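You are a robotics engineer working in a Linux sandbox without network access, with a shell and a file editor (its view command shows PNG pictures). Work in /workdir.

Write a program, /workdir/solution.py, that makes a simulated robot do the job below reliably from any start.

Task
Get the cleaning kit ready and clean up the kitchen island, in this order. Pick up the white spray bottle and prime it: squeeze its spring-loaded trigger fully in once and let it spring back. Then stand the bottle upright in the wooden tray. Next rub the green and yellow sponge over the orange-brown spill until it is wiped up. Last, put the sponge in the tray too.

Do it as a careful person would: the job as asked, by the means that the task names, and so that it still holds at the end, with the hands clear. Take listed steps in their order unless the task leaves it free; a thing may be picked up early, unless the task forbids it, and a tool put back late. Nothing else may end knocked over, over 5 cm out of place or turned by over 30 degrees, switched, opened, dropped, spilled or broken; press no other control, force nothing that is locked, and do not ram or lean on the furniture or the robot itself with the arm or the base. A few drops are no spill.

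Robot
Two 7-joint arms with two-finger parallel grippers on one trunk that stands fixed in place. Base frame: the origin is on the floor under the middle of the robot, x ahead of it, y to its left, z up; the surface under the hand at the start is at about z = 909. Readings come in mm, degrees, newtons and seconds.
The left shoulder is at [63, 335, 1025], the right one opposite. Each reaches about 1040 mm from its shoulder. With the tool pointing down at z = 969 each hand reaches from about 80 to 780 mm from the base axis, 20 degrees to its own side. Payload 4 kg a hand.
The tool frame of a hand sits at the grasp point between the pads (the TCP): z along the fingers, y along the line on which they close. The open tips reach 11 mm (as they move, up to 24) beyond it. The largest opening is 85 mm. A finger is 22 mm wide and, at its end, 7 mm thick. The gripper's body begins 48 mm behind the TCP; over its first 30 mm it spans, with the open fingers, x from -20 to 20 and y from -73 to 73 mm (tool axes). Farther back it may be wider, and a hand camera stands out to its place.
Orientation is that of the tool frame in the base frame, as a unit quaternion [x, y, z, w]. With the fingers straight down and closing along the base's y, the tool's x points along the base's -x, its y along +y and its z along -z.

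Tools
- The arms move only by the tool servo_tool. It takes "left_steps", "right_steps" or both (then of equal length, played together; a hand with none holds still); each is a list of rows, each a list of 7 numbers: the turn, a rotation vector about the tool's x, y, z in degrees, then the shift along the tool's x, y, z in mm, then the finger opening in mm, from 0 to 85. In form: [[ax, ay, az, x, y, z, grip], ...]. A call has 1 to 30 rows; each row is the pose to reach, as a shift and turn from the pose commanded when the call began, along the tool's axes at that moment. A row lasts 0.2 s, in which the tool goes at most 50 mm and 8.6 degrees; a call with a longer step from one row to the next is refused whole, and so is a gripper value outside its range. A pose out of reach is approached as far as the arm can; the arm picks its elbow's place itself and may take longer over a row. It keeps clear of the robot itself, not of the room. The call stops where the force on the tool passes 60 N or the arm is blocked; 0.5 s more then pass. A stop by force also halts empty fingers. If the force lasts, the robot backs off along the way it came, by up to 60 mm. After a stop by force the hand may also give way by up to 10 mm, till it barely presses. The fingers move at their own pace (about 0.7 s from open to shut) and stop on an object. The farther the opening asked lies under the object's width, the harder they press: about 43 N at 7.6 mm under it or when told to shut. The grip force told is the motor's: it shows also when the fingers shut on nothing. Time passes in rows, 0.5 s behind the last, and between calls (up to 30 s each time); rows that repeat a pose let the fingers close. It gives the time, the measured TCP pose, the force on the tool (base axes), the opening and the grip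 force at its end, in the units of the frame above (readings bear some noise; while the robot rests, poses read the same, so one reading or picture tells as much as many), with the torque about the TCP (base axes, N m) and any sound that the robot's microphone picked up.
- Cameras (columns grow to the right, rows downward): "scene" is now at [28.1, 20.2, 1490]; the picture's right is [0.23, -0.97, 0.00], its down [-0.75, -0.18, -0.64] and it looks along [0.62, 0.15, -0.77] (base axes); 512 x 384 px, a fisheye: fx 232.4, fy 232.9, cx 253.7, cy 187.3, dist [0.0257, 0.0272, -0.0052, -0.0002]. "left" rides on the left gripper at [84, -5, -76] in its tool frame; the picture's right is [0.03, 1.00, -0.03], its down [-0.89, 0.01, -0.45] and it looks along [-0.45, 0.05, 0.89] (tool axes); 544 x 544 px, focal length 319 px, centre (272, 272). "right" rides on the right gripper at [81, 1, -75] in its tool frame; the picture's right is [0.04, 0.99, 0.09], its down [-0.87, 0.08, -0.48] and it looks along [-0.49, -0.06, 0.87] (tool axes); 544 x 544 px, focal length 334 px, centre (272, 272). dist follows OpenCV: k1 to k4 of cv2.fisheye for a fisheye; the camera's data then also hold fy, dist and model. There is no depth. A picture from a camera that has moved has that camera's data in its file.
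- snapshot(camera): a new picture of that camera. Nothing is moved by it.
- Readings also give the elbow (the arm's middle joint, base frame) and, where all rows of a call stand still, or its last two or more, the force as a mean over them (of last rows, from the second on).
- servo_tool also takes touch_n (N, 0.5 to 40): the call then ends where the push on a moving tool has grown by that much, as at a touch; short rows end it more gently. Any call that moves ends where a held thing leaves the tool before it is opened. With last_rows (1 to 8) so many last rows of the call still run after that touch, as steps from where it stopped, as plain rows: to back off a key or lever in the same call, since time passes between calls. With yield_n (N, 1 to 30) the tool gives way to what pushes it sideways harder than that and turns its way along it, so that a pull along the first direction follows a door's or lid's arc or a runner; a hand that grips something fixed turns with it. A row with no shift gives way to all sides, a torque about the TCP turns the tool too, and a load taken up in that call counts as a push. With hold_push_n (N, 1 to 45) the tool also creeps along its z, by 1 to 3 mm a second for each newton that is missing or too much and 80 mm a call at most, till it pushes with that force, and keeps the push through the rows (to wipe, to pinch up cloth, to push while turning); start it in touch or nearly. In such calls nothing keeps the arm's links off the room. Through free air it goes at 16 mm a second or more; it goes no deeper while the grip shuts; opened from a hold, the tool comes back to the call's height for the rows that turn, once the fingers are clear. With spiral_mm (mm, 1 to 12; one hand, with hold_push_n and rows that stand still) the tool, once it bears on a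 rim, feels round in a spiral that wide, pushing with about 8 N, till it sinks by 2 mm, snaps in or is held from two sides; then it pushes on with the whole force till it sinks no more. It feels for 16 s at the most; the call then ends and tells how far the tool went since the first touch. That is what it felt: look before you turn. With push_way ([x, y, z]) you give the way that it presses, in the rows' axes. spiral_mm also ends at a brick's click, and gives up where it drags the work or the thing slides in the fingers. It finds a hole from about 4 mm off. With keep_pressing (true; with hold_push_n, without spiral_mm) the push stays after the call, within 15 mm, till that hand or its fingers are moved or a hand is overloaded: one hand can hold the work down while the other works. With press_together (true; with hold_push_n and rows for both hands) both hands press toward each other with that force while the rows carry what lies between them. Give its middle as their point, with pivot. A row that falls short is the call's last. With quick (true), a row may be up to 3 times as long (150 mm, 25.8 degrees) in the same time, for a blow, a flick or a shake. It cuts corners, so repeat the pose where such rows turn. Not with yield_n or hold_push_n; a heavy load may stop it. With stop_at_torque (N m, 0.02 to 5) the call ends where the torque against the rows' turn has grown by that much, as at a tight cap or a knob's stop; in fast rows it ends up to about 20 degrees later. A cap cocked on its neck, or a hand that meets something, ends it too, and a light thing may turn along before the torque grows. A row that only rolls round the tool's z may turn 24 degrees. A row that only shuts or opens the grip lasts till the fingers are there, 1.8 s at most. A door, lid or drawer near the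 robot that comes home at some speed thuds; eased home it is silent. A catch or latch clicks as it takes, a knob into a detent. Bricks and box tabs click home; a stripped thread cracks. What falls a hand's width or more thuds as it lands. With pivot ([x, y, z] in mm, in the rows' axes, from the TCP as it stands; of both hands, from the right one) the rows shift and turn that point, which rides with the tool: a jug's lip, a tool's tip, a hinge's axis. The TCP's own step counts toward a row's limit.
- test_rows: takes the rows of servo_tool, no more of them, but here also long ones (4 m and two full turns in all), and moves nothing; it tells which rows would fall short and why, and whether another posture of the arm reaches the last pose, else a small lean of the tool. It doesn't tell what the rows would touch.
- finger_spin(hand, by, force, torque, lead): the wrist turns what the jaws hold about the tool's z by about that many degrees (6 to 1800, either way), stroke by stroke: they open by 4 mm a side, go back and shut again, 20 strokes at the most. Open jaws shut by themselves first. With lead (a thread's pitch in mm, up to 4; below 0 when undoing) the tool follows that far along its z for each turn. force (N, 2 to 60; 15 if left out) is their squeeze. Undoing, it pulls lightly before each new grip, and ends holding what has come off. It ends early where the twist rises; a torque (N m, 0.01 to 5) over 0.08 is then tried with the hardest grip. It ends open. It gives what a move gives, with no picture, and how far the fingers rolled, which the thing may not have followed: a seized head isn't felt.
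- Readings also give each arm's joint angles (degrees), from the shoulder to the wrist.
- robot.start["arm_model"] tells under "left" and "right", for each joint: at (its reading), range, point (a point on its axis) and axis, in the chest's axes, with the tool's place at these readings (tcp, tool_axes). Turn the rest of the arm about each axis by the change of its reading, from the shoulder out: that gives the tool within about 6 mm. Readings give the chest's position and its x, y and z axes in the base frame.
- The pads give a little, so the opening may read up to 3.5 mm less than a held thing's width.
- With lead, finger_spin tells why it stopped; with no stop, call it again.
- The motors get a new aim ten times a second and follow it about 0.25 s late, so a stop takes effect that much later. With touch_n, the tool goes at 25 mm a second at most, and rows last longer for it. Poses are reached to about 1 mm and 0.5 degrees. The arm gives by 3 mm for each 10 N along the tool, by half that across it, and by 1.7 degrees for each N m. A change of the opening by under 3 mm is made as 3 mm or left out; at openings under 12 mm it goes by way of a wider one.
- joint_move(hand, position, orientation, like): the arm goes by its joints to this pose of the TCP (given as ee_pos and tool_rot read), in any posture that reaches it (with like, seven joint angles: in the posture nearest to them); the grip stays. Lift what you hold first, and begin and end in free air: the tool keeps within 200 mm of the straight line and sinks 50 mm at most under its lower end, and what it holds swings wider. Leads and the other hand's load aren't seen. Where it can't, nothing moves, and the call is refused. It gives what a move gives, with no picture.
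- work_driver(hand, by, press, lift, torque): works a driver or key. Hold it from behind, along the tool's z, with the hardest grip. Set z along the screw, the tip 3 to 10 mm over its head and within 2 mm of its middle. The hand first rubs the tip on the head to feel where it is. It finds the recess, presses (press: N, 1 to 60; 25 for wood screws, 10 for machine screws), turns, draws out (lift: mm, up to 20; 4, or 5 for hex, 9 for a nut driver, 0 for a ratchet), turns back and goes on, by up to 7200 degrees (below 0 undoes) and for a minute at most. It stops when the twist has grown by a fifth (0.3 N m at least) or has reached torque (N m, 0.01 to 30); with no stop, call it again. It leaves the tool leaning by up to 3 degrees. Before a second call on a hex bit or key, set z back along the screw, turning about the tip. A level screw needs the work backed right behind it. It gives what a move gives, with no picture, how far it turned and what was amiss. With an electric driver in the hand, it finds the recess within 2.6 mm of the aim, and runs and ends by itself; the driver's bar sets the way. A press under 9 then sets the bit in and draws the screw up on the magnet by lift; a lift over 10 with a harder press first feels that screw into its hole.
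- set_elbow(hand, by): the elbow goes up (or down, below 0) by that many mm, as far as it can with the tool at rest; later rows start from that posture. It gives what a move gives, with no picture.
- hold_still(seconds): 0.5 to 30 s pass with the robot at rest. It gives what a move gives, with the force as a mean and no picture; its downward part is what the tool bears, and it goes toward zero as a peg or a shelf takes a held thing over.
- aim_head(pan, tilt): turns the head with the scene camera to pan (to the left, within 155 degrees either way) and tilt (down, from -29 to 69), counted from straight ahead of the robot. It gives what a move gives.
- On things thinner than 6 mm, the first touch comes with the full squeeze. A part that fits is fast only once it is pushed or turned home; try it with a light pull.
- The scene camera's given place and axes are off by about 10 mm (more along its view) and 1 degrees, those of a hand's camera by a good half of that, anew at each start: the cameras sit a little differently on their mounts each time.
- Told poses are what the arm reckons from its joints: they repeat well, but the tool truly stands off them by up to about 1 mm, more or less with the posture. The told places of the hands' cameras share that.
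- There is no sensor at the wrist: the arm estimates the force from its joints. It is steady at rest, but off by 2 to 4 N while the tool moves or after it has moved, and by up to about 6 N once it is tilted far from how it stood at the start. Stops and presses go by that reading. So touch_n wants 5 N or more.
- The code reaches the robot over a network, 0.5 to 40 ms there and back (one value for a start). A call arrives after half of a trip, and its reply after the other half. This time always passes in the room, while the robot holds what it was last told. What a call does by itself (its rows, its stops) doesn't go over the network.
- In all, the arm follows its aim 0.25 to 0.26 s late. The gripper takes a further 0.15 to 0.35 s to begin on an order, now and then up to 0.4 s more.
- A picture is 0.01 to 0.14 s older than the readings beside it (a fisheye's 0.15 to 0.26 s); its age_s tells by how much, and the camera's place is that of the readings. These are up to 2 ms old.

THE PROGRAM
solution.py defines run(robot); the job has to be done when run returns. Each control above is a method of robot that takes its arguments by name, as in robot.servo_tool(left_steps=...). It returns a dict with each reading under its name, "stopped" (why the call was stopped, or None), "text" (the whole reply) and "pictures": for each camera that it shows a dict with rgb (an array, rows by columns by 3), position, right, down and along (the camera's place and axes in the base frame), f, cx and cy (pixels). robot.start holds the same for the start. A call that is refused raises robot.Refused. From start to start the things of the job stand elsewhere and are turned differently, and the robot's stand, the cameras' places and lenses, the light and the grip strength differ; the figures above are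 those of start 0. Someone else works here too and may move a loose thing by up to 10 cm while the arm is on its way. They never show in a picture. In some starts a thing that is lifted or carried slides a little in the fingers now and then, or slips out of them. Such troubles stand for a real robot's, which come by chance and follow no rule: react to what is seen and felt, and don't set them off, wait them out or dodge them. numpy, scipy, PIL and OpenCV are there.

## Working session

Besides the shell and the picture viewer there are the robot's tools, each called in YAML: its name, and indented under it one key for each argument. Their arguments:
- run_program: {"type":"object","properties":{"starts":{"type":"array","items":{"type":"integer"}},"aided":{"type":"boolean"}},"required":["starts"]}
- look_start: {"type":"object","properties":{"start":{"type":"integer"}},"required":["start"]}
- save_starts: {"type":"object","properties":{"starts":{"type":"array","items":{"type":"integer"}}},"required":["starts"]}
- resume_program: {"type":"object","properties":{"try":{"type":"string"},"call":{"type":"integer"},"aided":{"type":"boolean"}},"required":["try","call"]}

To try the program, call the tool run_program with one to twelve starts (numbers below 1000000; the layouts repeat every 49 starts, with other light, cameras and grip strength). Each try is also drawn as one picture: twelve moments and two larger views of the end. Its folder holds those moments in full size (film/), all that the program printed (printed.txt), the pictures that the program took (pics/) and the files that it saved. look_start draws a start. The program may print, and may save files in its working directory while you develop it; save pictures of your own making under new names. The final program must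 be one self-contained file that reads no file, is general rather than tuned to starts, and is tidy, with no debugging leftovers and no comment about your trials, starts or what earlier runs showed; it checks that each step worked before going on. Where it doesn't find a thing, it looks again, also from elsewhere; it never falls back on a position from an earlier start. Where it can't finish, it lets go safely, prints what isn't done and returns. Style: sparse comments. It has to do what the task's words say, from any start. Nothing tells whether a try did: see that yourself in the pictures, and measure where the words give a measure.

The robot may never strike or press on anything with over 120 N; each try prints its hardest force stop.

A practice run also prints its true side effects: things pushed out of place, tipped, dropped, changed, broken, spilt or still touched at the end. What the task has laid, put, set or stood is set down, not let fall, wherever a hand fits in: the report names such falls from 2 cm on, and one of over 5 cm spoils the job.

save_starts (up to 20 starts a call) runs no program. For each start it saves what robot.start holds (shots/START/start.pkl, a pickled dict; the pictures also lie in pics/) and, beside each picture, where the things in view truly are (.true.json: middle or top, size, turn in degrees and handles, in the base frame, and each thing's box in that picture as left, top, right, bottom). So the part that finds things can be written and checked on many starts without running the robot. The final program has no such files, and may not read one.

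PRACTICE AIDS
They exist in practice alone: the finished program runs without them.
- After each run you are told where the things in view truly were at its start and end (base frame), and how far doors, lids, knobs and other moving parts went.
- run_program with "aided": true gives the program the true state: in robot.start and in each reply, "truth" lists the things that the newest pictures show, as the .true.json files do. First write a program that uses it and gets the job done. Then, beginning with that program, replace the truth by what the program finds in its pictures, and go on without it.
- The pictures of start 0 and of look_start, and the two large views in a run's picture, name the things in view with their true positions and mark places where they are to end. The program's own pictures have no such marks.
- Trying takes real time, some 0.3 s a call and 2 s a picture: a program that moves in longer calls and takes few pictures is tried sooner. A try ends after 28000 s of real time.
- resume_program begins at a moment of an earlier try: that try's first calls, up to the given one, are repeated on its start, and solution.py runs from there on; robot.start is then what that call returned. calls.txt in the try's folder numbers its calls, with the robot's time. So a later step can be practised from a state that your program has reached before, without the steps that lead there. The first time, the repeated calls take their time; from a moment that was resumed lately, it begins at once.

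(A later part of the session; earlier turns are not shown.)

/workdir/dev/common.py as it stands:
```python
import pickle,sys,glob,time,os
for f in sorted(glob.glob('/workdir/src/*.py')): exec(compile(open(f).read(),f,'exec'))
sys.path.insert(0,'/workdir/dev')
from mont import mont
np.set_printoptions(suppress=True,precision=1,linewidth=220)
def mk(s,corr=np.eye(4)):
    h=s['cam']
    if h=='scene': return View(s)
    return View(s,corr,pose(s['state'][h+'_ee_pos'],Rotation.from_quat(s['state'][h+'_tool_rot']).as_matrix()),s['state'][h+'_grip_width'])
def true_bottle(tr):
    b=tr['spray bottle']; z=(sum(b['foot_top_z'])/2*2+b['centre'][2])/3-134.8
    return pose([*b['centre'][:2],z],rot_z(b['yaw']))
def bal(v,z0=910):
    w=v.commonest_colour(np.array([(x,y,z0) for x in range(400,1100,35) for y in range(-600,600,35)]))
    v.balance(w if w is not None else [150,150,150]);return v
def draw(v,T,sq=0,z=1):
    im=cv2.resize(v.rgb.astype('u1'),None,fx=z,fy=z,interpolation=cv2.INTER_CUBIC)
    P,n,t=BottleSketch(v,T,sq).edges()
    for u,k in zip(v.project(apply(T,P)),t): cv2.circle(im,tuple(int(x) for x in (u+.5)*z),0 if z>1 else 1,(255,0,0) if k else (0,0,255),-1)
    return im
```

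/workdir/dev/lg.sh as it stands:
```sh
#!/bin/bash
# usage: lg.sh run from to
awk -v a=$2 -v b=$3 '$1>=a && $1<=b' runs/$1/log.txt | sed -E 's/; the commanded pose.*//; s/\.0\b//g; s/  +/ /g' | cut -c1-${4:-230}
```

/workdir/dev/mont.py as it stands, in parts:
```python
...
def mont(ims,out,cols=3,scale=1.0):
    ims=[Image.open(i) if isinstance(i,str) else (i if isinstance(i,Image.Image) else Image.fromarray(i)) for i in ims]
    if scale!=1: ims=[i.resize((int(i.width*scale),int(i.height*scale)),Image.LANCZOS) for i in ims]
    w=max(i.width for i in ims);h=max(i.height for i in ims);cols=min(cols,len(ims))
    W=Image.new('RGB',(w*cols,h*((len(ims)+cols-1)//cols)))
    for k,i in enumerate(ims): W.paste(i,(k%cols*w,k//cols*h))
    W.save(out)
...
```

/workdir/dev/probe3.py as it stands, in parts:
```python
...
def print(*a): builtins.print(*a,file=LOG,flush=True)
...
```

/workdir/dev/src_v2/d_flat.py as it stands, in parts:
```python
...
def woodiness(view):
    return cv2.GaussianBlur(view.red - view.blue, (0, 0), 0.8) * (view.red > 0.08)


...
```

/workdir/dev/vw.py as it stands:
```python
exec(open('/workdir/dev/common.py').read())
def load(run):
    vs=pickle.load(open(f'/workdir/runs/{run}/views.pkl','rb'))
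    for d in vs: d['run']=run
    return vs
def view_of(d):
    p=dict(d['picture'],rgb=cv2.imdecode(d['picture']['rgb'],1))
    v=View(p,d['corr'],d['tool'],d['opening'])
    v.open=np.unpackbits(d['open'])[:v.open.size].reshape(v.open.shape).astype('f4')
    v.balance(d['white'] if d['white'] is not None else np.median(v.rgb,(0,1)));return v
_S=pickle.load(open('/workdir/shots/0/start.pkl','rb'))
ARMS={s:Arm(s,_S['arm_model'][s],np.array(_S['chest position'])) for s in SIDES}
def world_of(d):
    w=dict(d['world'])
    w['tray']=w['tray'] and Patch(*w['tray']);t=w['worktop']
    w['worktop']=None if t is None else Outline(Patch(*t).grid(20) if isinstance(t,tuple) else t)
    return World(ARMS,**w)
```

run_program:
  starts: [16,18,19,20,21,22,23,24,25,26,27,28]
  aided: true

```text
start 16: the program ran to its end; ended at 217 s after 103 calls; force stops 0; side effects: none; picture: runs/012_start16/film.png
truly, at the start (base frame, mm): spray bottle middle [673.0, 248.0, 1052.0], turned 132.0 degrees; sponge middle [500.0, 22.0, 933.0]
truly, at the end (base frame, mm): spray bottle middle [740.0, 750.0, 1060.0], turned -149.0 degrees; serving tray top [825.0, 653.0, 926.0], turned -53.0 degrees; sponge middle [853.0, 628.0, 942.0]
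truly, parts that move: spray bottle trigger turns from 0 (shut) to 20 (open) degrees: -0 at the start, -0 to 20 on the way, -0 at the end; far island unit drawer slides from 0 (shut) to 475 (open) mm: 0 at the start, 0 to 0 on the way, 0 at the end; middle island unit drawer slides from 0 (shut) to 475 (open) mm: 0 at the start, 0 to 0 on the way, 0 at the end; near island unit drawer slides from 0 (shut) to 475 (open) mm: 0 at the start, 0 to 0 on the way, 0 at the end
All done.

start 18: the program ran to its end; ended at 234 s after 103 calls; force stops 0; side effects: none; picture: runs/012_start18/film.png
truly, at the start (base frame, mm): spray bottle middle [532.0, -99.0, 1045.0], turned -27.0 degrees; spray bottle trigger middle [499.0, -82.0, 1135.0], turned to -0.0 degrees (shut 0.0, open 20.0); sponge middle [385.0, 130.0, 926.0]; far island unit drawer middle [434.0, -559.0, 787.0], slid to 0.0 (shut 0.0, open 475.0); middle island unit drawer middle [474.0, -5.0, 787.0], slid to 0.0 (shut 0.0, open 475.0)
truly, at the end (base frame, mm): spray bottle middle [814.0, 398.0, 1055.0], turned -32.0 degrees; spray bottle trigger middle [783.0, 418.0, 1145.0], turned to -0.0 degrees (shut 0.0, open 20.0); serving tray top [709.0, 408.0, 920.0], turned -30.0 degrees; sponge middle [647.0, 466.0, 936.0]
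truly, parts that move: spray bottle trigger turns from 0 (shut) to 20 (open) degrees: -0 at the start, -0 to 20 on the way, -0 at the end; far island unit drawer slides from 0 (shut) to 475 (open) mm: 0 at the start, 0 to 0 on the way, 0 at the end; middle island unit drawer slides from 0 (shut) to 475 (open) mm: 0 at the start, 0 to 0 on the way, 0 at the end; near island unit drawer slides from 0 (shut) to 475 (open) mm: 0 at the start, 0 to 0 on the way, 0 at the end
All done.

start 19: the program ran to its end; ended at 273 s after 129 calls; force stops 0; side effects: none; picture: runs/012_start19/film.png
truly, at the start (base frame, mm): spray bottle middle [574.0, -130.0, 1040.0], turned -96.0 degrees; spray bottle trigger middle [579.0, -93.0, 1130.0], turned to -0.0 degrees (shut 0.0, open 20.0); serving tray top [844.0, 374.0, 915.0], turned -31.0 degrees; sponge middle [458.0, -67.0, 922.0]; middle island unit drawer middle [631.0, -71.0, 783.0], slid to 0.0 (shut 0.0, open 475.0)
truly, at the end (base frame, mm): spray bottle middle [903.0, 299.0, 1050.0], turned -2.0 degrees; spray bottle trigger middle [867.0, 300.0, 1140.0], turned to -0.0 degrees (shut 0.0, open 20.0); serving tray top [844.0, 374.0, 915.0], turned -31.0 degrees; sponge middle [785.0, 448.0, 931.0]
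truly, parts that move: spray bottle trigger turns from 0 (shut) to 20 (open) degrees: -0 at the start, -0 to 20 on the way, -0 at the end; middle island unit drawer slides from 0 (shut) to 475 (open) mm: 0 at the start, 0 to 0 on the way, 0 at the end; near island unit drawer slides from 0 (shut) to 475 (open) mm: 0 at the start, 0 to 0 on the way, 0 at the end; far island unit drawer slides from 0 (shut) to 475 (open) mm: 0 at the start, 0 to 0 on the way, 0 at the end
Setback: joint_move was refused: it found no way there; nothing moved
Setback: joint_move was refused: it found no way there; nothing moved
All done.

start 20: the program ran to its end; ended at 572 s after 286 calls; force stops 0; side effects: sponge was laid on the spill, not wiped over it; picture: runs/012_start20/film.png
truly, at the start (base frame, mm): spray bottle middle [710.0, 131.0, 1052.0], turned 179.0 degrees; serving tray top [564.0, 641.0, 926.0], turned 91.0 degrees; sponge middle [605.0, -66.0, 933.0]
truly, at the end (base frame, mm): spray bottle middle [710.0, 131.0, 1052.0], turned 179.0 degrees; serving tray top [564.0, 641.0, 926.0], turned 91.0 degrees; sponge middle [605.0, -66.0, 933.0]
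truly, parts that move: spray bottle trigger turns from 0 (shut) to 20 (open) degrees: -0 at the start, -0 to -0 on the way, -0 at the end
Setback: the tray isn't in sight
Setback: the tray isn't in sight
Setback: the tray isn't in sight
Setback: the tray isn't in sight
Setback: the tray isn't in sight
Setback: the tray isn't in sight
Setback: the tray isn't in sight
Setback: the tray isn't in sight
Setback: the tray isn't in sight
Setback: the tray isn't in sight
Setback: the tray isn't in sight
Setback: the tray isn't in sight
Setback: the tray isn't in sight
Setback: the tray isn't in sight
Setback: the tray isn't in sight
Not done: priming the bottle, standing the bottle in the tray, wiping up the spill, putting the sponge in the tray.

start 21: the program ran to its end; ended at 549 s after 286 calls; force stops 0; side effects: sponge was laid on the spill, not wiped over it; picture: runs/012_start21/film.png
truly, at the start (base frame, mm): spray bottle middle [973.0, -6.0, 1042.0], turned 137.0 degrees; sponge middle [837.0, 135.0, 923.0]
truly, at the end (base frame, mm): spray bottle middle [973.0, -6.0, 1042.0], turned 137.0 degrees; serving tray top [689.0, 612.0, 916.0], turned 61.0 degrees; sponge middle [837.0, 135.0, 923.0]
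truly, parts that move: spray bottle trigger turns from 0 (shut) to 20 (open) degrees: -0 at the start, -0 to -0 on the way, -0 at the end
Setback: the tray isn't in sight
Setback: the tray isn't in sight
Setback: the tray isn't in sight
Setback: the tray isn't in sight
Setback: the tray isn't in sight
Setback: the tray isn't in sight
Setback: the tray isn't in sight
Setback: the tray isn't in sight
Setback: the tray isn't in sight
Setback: the tray isn't in sight
Setback: the tray isn't in sight
Setback: the tray isn't in sight
Setback: the tray isn't in sight
Setback: the tray isn't in sight
Setback: the tray isn't in sight
Not done: priming the bottle, standing the bottle in the tray, wiping up the spill, putting the sponge in the tray.

start 22: the program ran to its end; ended at 272 s after 177 calls; force stops 0; side effects: sponge was laid on the spill, not wiped over it; picture: runs/012_start22/film.png
truly, at the start (base frame, mm): spray bottle middle [743.0, 139.0, 1048.0], turned 33.0 degrees; spray bottle trigger middle [712.0, 119.0, 1138.0], turned to -0.0 degrees (shut 0.0, open 20.0); sponge middle [744.0, -133.0, 929.0]
truly, at the end (base frame, mm): spray bottle middle [674.0, 626.0, 1057.0], turned -32.0 degrees; sponge middle [744.0, -133.0, 929.0]; middle island unit drawer middle [654.0, -2.0, 790.0], slid to 0.0 (shut 0.0, open 475.0)
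truly, parts that move: spray bottle trigger turns from 0 (shut) to 20 (open) degrees: -0 at the start, -0 to 20 on the way, -0 at the end; far island unit drawer slides from 0 (shut) to 475 (open) mm: 0 at the start, 0 to 0 on the way, 0 at the end; middle island unit drawer slides from 0 (shut) to 475 (open) mm: 0 at the start, 0 to 0 on the way, 0 at the end; near island unit drawer slides from 0 (shut) to 475 (open) mm: 0 at the start, 0 to 0 on the way, 0 at the end
Setback: the sponge has moved
Setback: the sponge has moved
Setback: the sponge has moved
Setback: the sponge has moved
Setback: the sponge has moved
Setback: the sponge has moved
Setback: the sponge has moved
Setback: the sponge has moved
Setback: the sponge has moved
Setback: the sponge has moved
Setback: the sponge has moved
Setback: the sponge has moved
Setback: the sponge has moved
Setback: the sponge has moved
Setback: the sponge has moved
Not done: wiping up the spill, putting the sponge in the tray.

start 23: the program ran to its end; ended at 273 s after 127 calls; force stops 0; side effects: none; picture: runs/012_start23/film.png
truly, at the start (base frame, mm): spray bottle middle [681.0, 12.0, 1054.0], turned 162.0 degrees; serving tray top [732.0, 487.0, 927.0], turned -158.0 degrees; sponge middle [497.0, 27.0, 935.0]
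truly, at the end (base frame, mm): spray bottle middle [813.0, 562.0, 1062.0], turned -164.0 degrees; serving tray top [732.0, 487.0, 927.0], turned -158.0 degrees; sponge middle [688.0, 431.0, 943.0]
truly, parts that move: middle island unit drawer slides from 0 (shut) to 475 (open) mm: 0 at the start, 0 to 0 on the way, 0 at the end; spray bottle trigger turns from 0 (shut) to 20 (open) degrees: -0 at the start, -0 to 20 on the way, -0 at the end; near island unit drawer slides from 0 (shut) to 475 (open) mm: 0 at the start, 0 to 0 on the way, 0 at the end; far island unit drawer slides from 0 (shut) to 475 (open) mm: 0 at the start, 0 to 0 on the way, 0 at the end
Setback: joint_move was refused: it found no way there; nothing moved
Setback: joint_move was refused: it found no way there; nothing moved
All done.

start 24: the program ran to its end; ended at 558 s after 286 calls; force stops 0; side effects: sponge was laid on the spill, not wiped over it; picture: runs/012_start24/film.png
truly, at the start (base frame, mm): spray bottle middle [854.0, 183.0, 1041.0], turned 101.0 degrees; serving tray top [603.0, 339.0, 915.0], turned -82.0 degrees; sponge middle [599.0, -102.0, 922.0]; wooden tray middle [603.0, 339.0, 931.0], turned -82.0 degrees
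truly, at the end (base frame, mm): spray bottle middle [854.0, 183.0, 1041.0], turned 101.0 degrees; serving tray top [603.0, 339.0, 915.0], turned -82.0 degrees; sponge middle [599.0, -102.0, 922.0]
truly, parts that move: spray bottle trigger turns from 0 (shut) to 20 (open) degrees: -0 at the start, -0 to -0 on the way, -0 at the end
Setback: the tray isn't in sight
Setback: the tray isn't in sight
Setback: the tray isn't in sight
Setback: the tray isn't in sight
Setback: the tray isn't in sight
Setback: the tray isn't in sight
Setback: the tray isn't in sight
Setback: the tray isn't in sight
Setback: the tray isn't in sight
Setback: the tray isn't in sight
Setback: the tray isn't in sight
Setback: the tray isn't in sight
Setback: the tray isn't in sight
Setback: the tray isn't in sight
Setback: the tray isn't in sight
Not done: priming the bottle, standing the bottle in the tray, wiping up the spill, putting the sponge in the tray.

start 25: the program ran to its end; ended at 238 s after 112 calls; force stops 0; side effects: none; picture: runs/012_start25/film.png
truly, at the start (base frame, mm): spray bottle middle [808.0, 72.0, 1036.0], turned 102.0 degrees; sponge middle [474.0, 30.0, 917.0]
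truly, at the end (base frame, mm): spray bottle middle [681.0, 524.0, 1045.0], turned 136.0 degrees; serving tray top [665.0, 433.0, 910.0], turned -89.0 degrees; sponge middle [681.0, 345.0, 926.0]
truly, parts that move: far island unit drawer slides from 0 (shut) to 475 (open) mm: 0 at the start, 0 to 0 on the way, 0 at the end; middle island unit drawer slides from 0 (shut) to 475 (open) mm: 0 at the start, 0 to 0 on the way, 0 at the end; spray bottle trigger turns from 0 (shut) to 20 (open) degrees: -0 at the start, -0 to 20 on the way, -0 at the end; near island unit drawer slides from 0 (shut) to 475 (open) mm: 0 at the start, 0 to 0 on the way, 0 at the end
Setback: joint_move was refused: it found no way there; nothing moved
All done.

start 26: the program ran to its end; ended at 289 s after 134 calls; force stops 0; side effects: none; picture: runs/012_start26/film.png
truly, at the start (base frame, mm): spray bottle middle [645.0, -104.0, 1041.0], turned -34.0 degrees; spray bottle trigger middle [615.0, -83.0, 1131.0], turned to -0.0 degrees (shut 0.0, open 20.0); serving tray top [612.0, 463.0, 915.0], turned -36.0 degrees; sponge middle [427.0, -4.0, 922.0]; middle island unit drawer middle [456.0, -48.0, 783.0], slid to 0.0 (shut 0.0, open 475.0)
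truly, at the end (base frame, mm): spray bottle middle [731.0, 443.0, 1050.0], turned -32.0 degrees; serving tray top [612.0, 463.0, 915.0], turned -36.0 degrees; sponge middle [537.0, 538.0, 931.0]
truly, parts that move: spray bottle trigger turns from 0 (shut) to 20 (open) degrees: -0 at the start, -0 to 20 on the way, -0 at the end; middle island unit drawer slides from 0 (shut) to 475 (open) mm: 0 at the start, 0 to 0 on the way, 0 at the end; far island unit drawer slides from 0 (shut) to 475 (open) mm: 0 at the start, 0 to 0 on the way, 0 at the end
Setback: the left hand fell short: out of reach
Setback: the left hand fell short: out of reach
All done.

start 27: the program ran to its end; ended at 237 s after 106 calls; force stops 0; side effects: none; picture: runs/012_start27/film.png
truly, at the start (base frame, mm): spray bottle middle [589.0, 14.0, 1042.0], turned 56.0 degrees; spray bottle trigger middle [568.0, -17.0, 1132.0], turned to -0.0 degrees (shut 0.0, open 20.0); serving tray top [499.0, 415.0, 916.0], turned 177.0 degrees; sponge middle [438.0, 62.0, 923.0]; wooden tray middle [499.0, 415.0, 931.0], turned 177.0 degrees
truly, at the end (base frame, mm): spray bottle middle [590.0, 370.0, 1050.0], turned 47.0 degrees; spray bottle trigger middle [565.0, 343.0, 1141.0], turned to -0.0 degrees (shut 0.0, open 20.0); serving tray top [499.0, 415.0, 916.0], turned 177.0 degrees; sponge middle [430.0, 434.0, 932.0]
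truly, parts that move: spray bottle trigger turns from 0 (shut) to 20 (open) degrees: -0 at the start, -0 to 20 on the way, -0 at the end; middle island unit drawer slides from 0 (shut) to 475 (open) mm: 0 at the start, 0 to 0 on the way, 0 at the end; far island unit drawer slides from 0 (shut) to 475 (open) mm: 0 at the start, 0 to 0 on the way, 0 at the end; near island unit drawer slides from 0 (shut) to 475 (open) mm: 0 at the start, 0 to 0 on the way, 0 at the end
All done.

start 28: the program ran to its end; ended at 276 s after 141 calls; force stops 0; side effects: none; picture: runs/012_start28/film.png
truly, at the start (base frame, mm): spray bottle middle [833.0, -210.0, 1053.0], turned 121.0 degrees; sponge middle [494.0, -144.0, 935.0]
truly, at the end (base frame, mm): spray bottle middle [764.0, 479.0, 1062.0], turned 136.0 degrees; spray bottle trigger middle [791.0, 454.0, 1152.0], turned to -0.0 degrees (shut 0.0, open 20.0); serving tray top [665.0, 474.0, 927.0], turned 13.0 degrees; sponge middle [600.0, 458.0, 943.0]
truly, parts that move: spray bottle trigger turns from 0 (shut) to 20 (open) degrees: -0 at the start, -0 to 20 on the way, -0 at the end; middle island unit drawer slides from 0 (shut) to 475 (open) mm: 0 at the start, 0 to 0 on the way, 0 at the end; near island unit drawer slides from 0 (shut) to 475 (open) mm: 0 at the start, 0 to 0 on the way, 0 at the end; far island unit drawer slides from 0 (shut) to 475 (open) mm: 0 at the start, 0 to 0 on the way, 0 at the end
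Setback: the sponge has moved
Setback: the sponge has moved
Setback: the sponge has moved
Setback: the sponge has moved
Setback: the sponge has moved
All done.
```

```bash
cd /workdir && for r in 20 21 24; do dev/lg.sh 012_start$r 1 32 150 | grep -v " \. "; done; cat dev/show.py; python3 - <<'E'
exec(open('/workdir/dev/vw.py').read())
for r in (20,21,24): print([(d['n'],d['cam'],d['white']) for d in load(f'012_start{r}')[:4]])
E
```

```text
 4 20 STEP study_tray
 8 30 spot [691.9 142.8 908.6] 0.46
 8 30 spot [1010.3 398.4 937.9] 0.21
 19 44 calibrated left [1.2 -0 -3.9] [0.7 0.1 -0.4] 0.96
 32 68 calibrated right [0.5 1.2 -4] [0.3 -0 0.2] 0.81
 4 19 STEP study_tray
 8 29 spot [929.9 -4 908.5] 0.71
 19 42 calibrated left [-5.1 -2.5 -1.4] [-0 -0.4 0.5] 0.91
 32 65 calibrated right [3.4 -0.7 -7.4] [0.2 -0.3 -0.3] 0.87
 4 18 STEP study_tray
 8 28 spot [820.3 173.4 906.9] 0.80
 19 41 calibrated left [-2.4 -1.2 -6.4] [-0 0.2 0.2] 0.86
 32 63 calibrated right [3.3 -3.5 0.2] [-0.1 -0.2 0.6] 0.87
exec(open('/workdir/dev/vw.py').read())
# usage: show.py cols scale run:n,n,n ...
ims=[]
for a in sys.argv[3:]:
    run,ns=a.split(':');vs={d['n']:d for d in load(run)}
    for n in ns.split(','):
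        d=vs[int(n)];v=view_of(d)
        im=draw(v,d['fit']) if 'fit' in d else v.rgb.astype('u1')
        im=np.ascontiguousarray(im);cv2.putText(im,f'{run} {n}',(5,20),0,.6,(255,255,0),2);ims.append(im)
mont(ims,'/workdir/dev/m.png',int(sys.argv[1]),float(sys.argv[2]))
[(8, 'scene', array([179.3, 160.8, 156.9], dtype=float32)), (10, 'scene', array([178.8, 160.2, 156.3], dtype=float32)), (12, 'scene', array([176.5, 158.1, 154.1], dtype=float32)), (15, 'left', array([140.9, 138.5, 139.5], dtype=float32))]
[(8, 'scene', array([192. , 169.2, 155.6], dtype=float32)), (10, 'scene', array([189.3, 167.2, 153.9], dtype=float32)), (12, 'scene', array([193.4, 170.8, 157.2], dtype=float32)), (15, 'left', array([182.6, 185.4, 159.9], dtype=float32))]
[(8, 'scene', array([154.4, 161.2, 158.8], dtype=float32)), (10, 'scene', array([154.5, 161.9, 159.4], dtype=float32)), (12, 'scene', array([158.7, 166.1, 163.9], dtype=float32)), (15, 'left', array([200.4, 204.8, 203.4], dtype=float32))]
```

```bash
cd /workdir && cat > dev/t5.py <<'E'
exec(open('/workdir/dev/vw.py').read())
ims=[]
for r in (20,21,24):
    vs={d['n']:d for d in load(f'012_start{r}')}
    d=vs[12];v=view_of(d);w=world_of(d)
    print(w.worktop and w.worktop.corners.tolist())
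    ims+=[v.rgb.astype('u1'),cv2.cvtColor(np.uint8(np.clip(woodiness(v)*500,0,255)),cv2.COLOR_GRAY2RGB)]
mont(ims,'/workdir/dev/m.png',2,1)
E
python3 dev/t5.py
```

```text
[[452.0, -798.0], [1274.0, -726.0], [1310.0, -696.0], [1316.0, -516.0], [1286.0, 858.0], [1268.0, 960.0], [1232.0, 990.0], [824.0, 972.0], [758.0, 954.0], [350.0, 408.0], [344.0, 312.0], [404.0, -702.0], [416.0, -768.0]]
[[1328.0, 768.0], [1304.0, 780.0], [950.0, 804.0], [452.0, 378.0], [434.0, 318.0], [386.0, -828.0], [404.0, -870.0], [428.0, -882.0], [1262.0, -906.0], [1316.0, -882.0], [1334.0, -750.0], [1358.0, 522.0], [1346.0, 726.0]]
[[1328.0, 168.0], [1142.0, 210.0], [518.0, 108.0], [428.0, 78.0], [416.0, 42.0], [422.0, -720.0], [446.0, -816.0], [500.0, -828.0], [1292.0, -774.0], [1322.0, -756.0], [1334.0, -720.0], [1346.0, 126.0]]
```

View /workdir/dev/m.png

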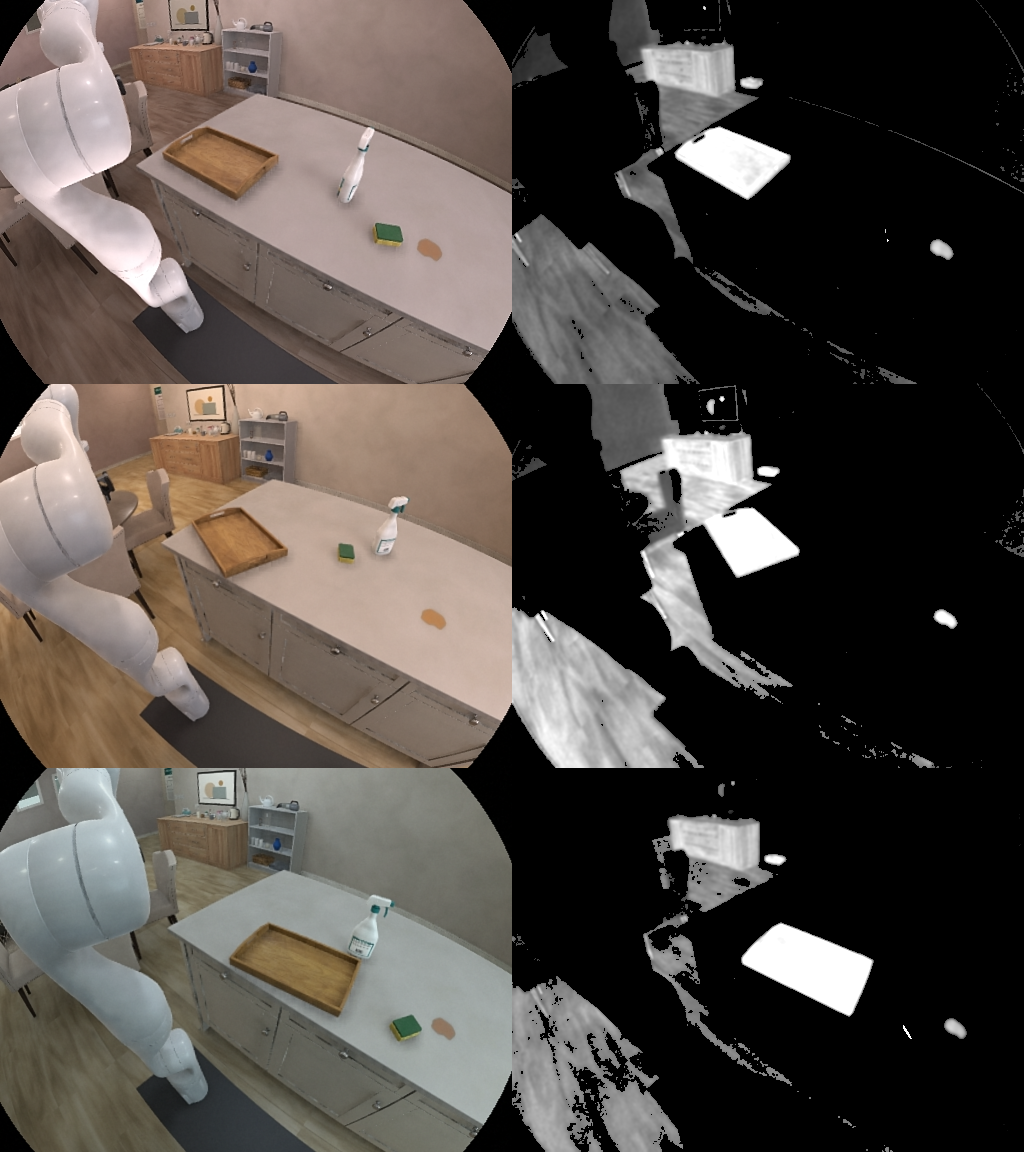

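```bash
cd /workdir && grep -h " tray B" runs/01[12]*/log.txt | sed -E 's/.* T (\[[^]]*\] e \[[^]]*\] \[[^]]*\]).*/\1/' | tr '\n' ';'; echo; dev/lg.sh 012_start22 70 84 130; python3 dev/show.py 3 0.62 012_start22:$(grep "sponge approach" runs/012_start22/log.txt | head -2 | awk '{print $1}' | paste -sd,) 012_start28:$(grep "sponge approach" runs/012_start28/log.txt | head -2 | awk '{print $1}' | paste -sd,);  grep "sponge approach" runs/012_start28/log.txt | tr '\n' ';'
```

```text
[521.0 226.3 116.1] e [1.0 -3.7] [442.1 267.0];[851.6 429.9 121.3] e [-1.4 -2.1] [457.2 257.0];[592.4 548.2 34.7] e [1.4 4.2] [408.5 257.3];[636.7 401.1 166.4] e [2.7 -2.9] [396.1 279.0];[829.0 555.9 122.6] e [10.0 -8.1] [411.6 269.5];[828.1 546.0 85.5] e [1.1 4.0] [444.5 265.3];[522.7 452.1 64.1] e [5.7 4.1] [412.0 303.9];[498.6 437.0 137.0] e [-0.4 -3.0] [456.4 269.3];[843.5 617.5 11.5] e [6.5 1.5] [432.8 265.2];[926.7 -542.6 57.4] e [3.7 1.4] [428.7 257.9];[647.2 322.3 117.6] e [1.2 -2.7] [409.8 284.6];[832.2 655.3 127.7] e [7.2 2.3] [467.2 283.4];[714.5 406.4 150.5] e [5.5 -1.6] [430.9 259.5];[845.8 370.2 149.2] e [1.8 -3.8] [465.4 295.8];[738.4 546.2 109.8] e [2.4 0.2] [462.7 296.9];[741.8 491.7 21.8] e [9.8 4.7] [430.1 285.8];[660.6 433.8 91.0] e [-4.4 0.8] [445.1 251.0];[613.2 458.6 143.7] e [1.2 -4.4] [449.0 290.4];[517.3 411.9 177.0] e [18.3 -3.1] [402.2 287.6];[668.8 475.3 13.2] e [3.8 1.3] [463.3 275.0];
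 70 155 . joint r [624.2 -160.1 1086.2] q [16, 14, 0, 94, -1, 33, -3] w 84.80 0.00 F [0.4 1.3 -0.5] 
 71 155 sponge B [676.9 627.6 -31.2] e [2.9 1.6] S [743.7 -132.7 111.8] e [-0.3 0.3] T [738.4 546.2 109.8] e [2.4 0.2] [462.7 296.
 71 155 plan left [8.1 -0 31.1] [-0.7 0 -0.7] [21.1 47.6 2.3 47.7 -39.5 58.6 61.5]
 72 158 . joint r [518.6 -558.3 1199.2] q [-18, 1, 8, 87, -1, 54, -1] w 84.80 0.10 F [1.3 2.6 0.4] 
 73 162 . joint r [198.9 -705.6 1292.7] q [-72, -9, -1, 80, 0, 75, 0] w 84.80 0.10 F [0.9 1.2 1.3] 
 74 165 . joint l [647.6 494.4 1210.2] q [-22, 18, 1, 64, -18, 66, 29] w 85.20 0.10 F [-0.3 -2.3 0.9] 
 75 168 . joint l [724.8 -86.4 1056.6] q [21, 47, 2, 47, -39, 58, 61] w 85.20 0.10 F [-0.7 -0.6 0.4] 
 76 168 sponge approach [-0.8 -1.1 0]
 77 170 . servo l [740.1 -126.4 982.1] q [23, 55, 1, 46, -40, 52, 63] w 85.20 0.00 F [0.8 0.2 -0.3] 
 78 170 sponge approach None
 78 170 TROUBLE the sponge has moved
 79 170 truth [('spray bottle', [674, 626, 1057], -32, 0), ('sponge', [744, -133, 929], None, None)]
 79 170 STEP recover
 79 170 STEP take_sponge
 80 173 . joint l [670.9 -24.2 1084.5] q [24, 34, 0, 59, -14, 56, 30] w 85.20 0.20 F [-0.5 -0.8 -0.6] 
 81 173 sponge B [676.9 627.6 -31.2] e [2.9 1.6] S [743.3 -133.2 111.4] e [-0.7 -0.2] T [738.4 546.2 109.8] e [2.4 0.2] [462.7 296
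 81 173 plan left [8.1 -0 31.1] [-0.7 0 -0.7] [21 47.8 2.2 47.2 -39.6 59 61.7]
 82 176 . joint l [725.4 -86.9 1056.5] q [21, 47, 3, 47, -40, 58, 62] w 85.20 0.10 F [-1.9 -2.8 -0.7] 
 83 176 sponge approach [-0.3 -0.4 0]
 84 178 . servo l [739.4 -126.4 982.4] q [23, 55, 1, 46, -40, 52, 63] w 85.20 0.00 F [-0.5 -3.4 0] 
 75   164 sponge approach [-0.1 -1.9 0.0]; 77   166 sponge approach None; 82   172 sponge approach [-0.8 -0.6 0.0]; 84   174 sponge approach None; 89   179 sponge approach [-0.7 -0.1 0.0]; 91   181 sponge approach None; 96   187 sponge approach [-1.0 0.2 0.0]; 98   188 sponge approach None;103   194 sponge approach [-1.0 -0.5 0.0];105   196 sponge approach None;113   213 sponge approach [-2.5 0.5 0.0];115   214 sponge approach [0.1 -0.3 0.0];
```

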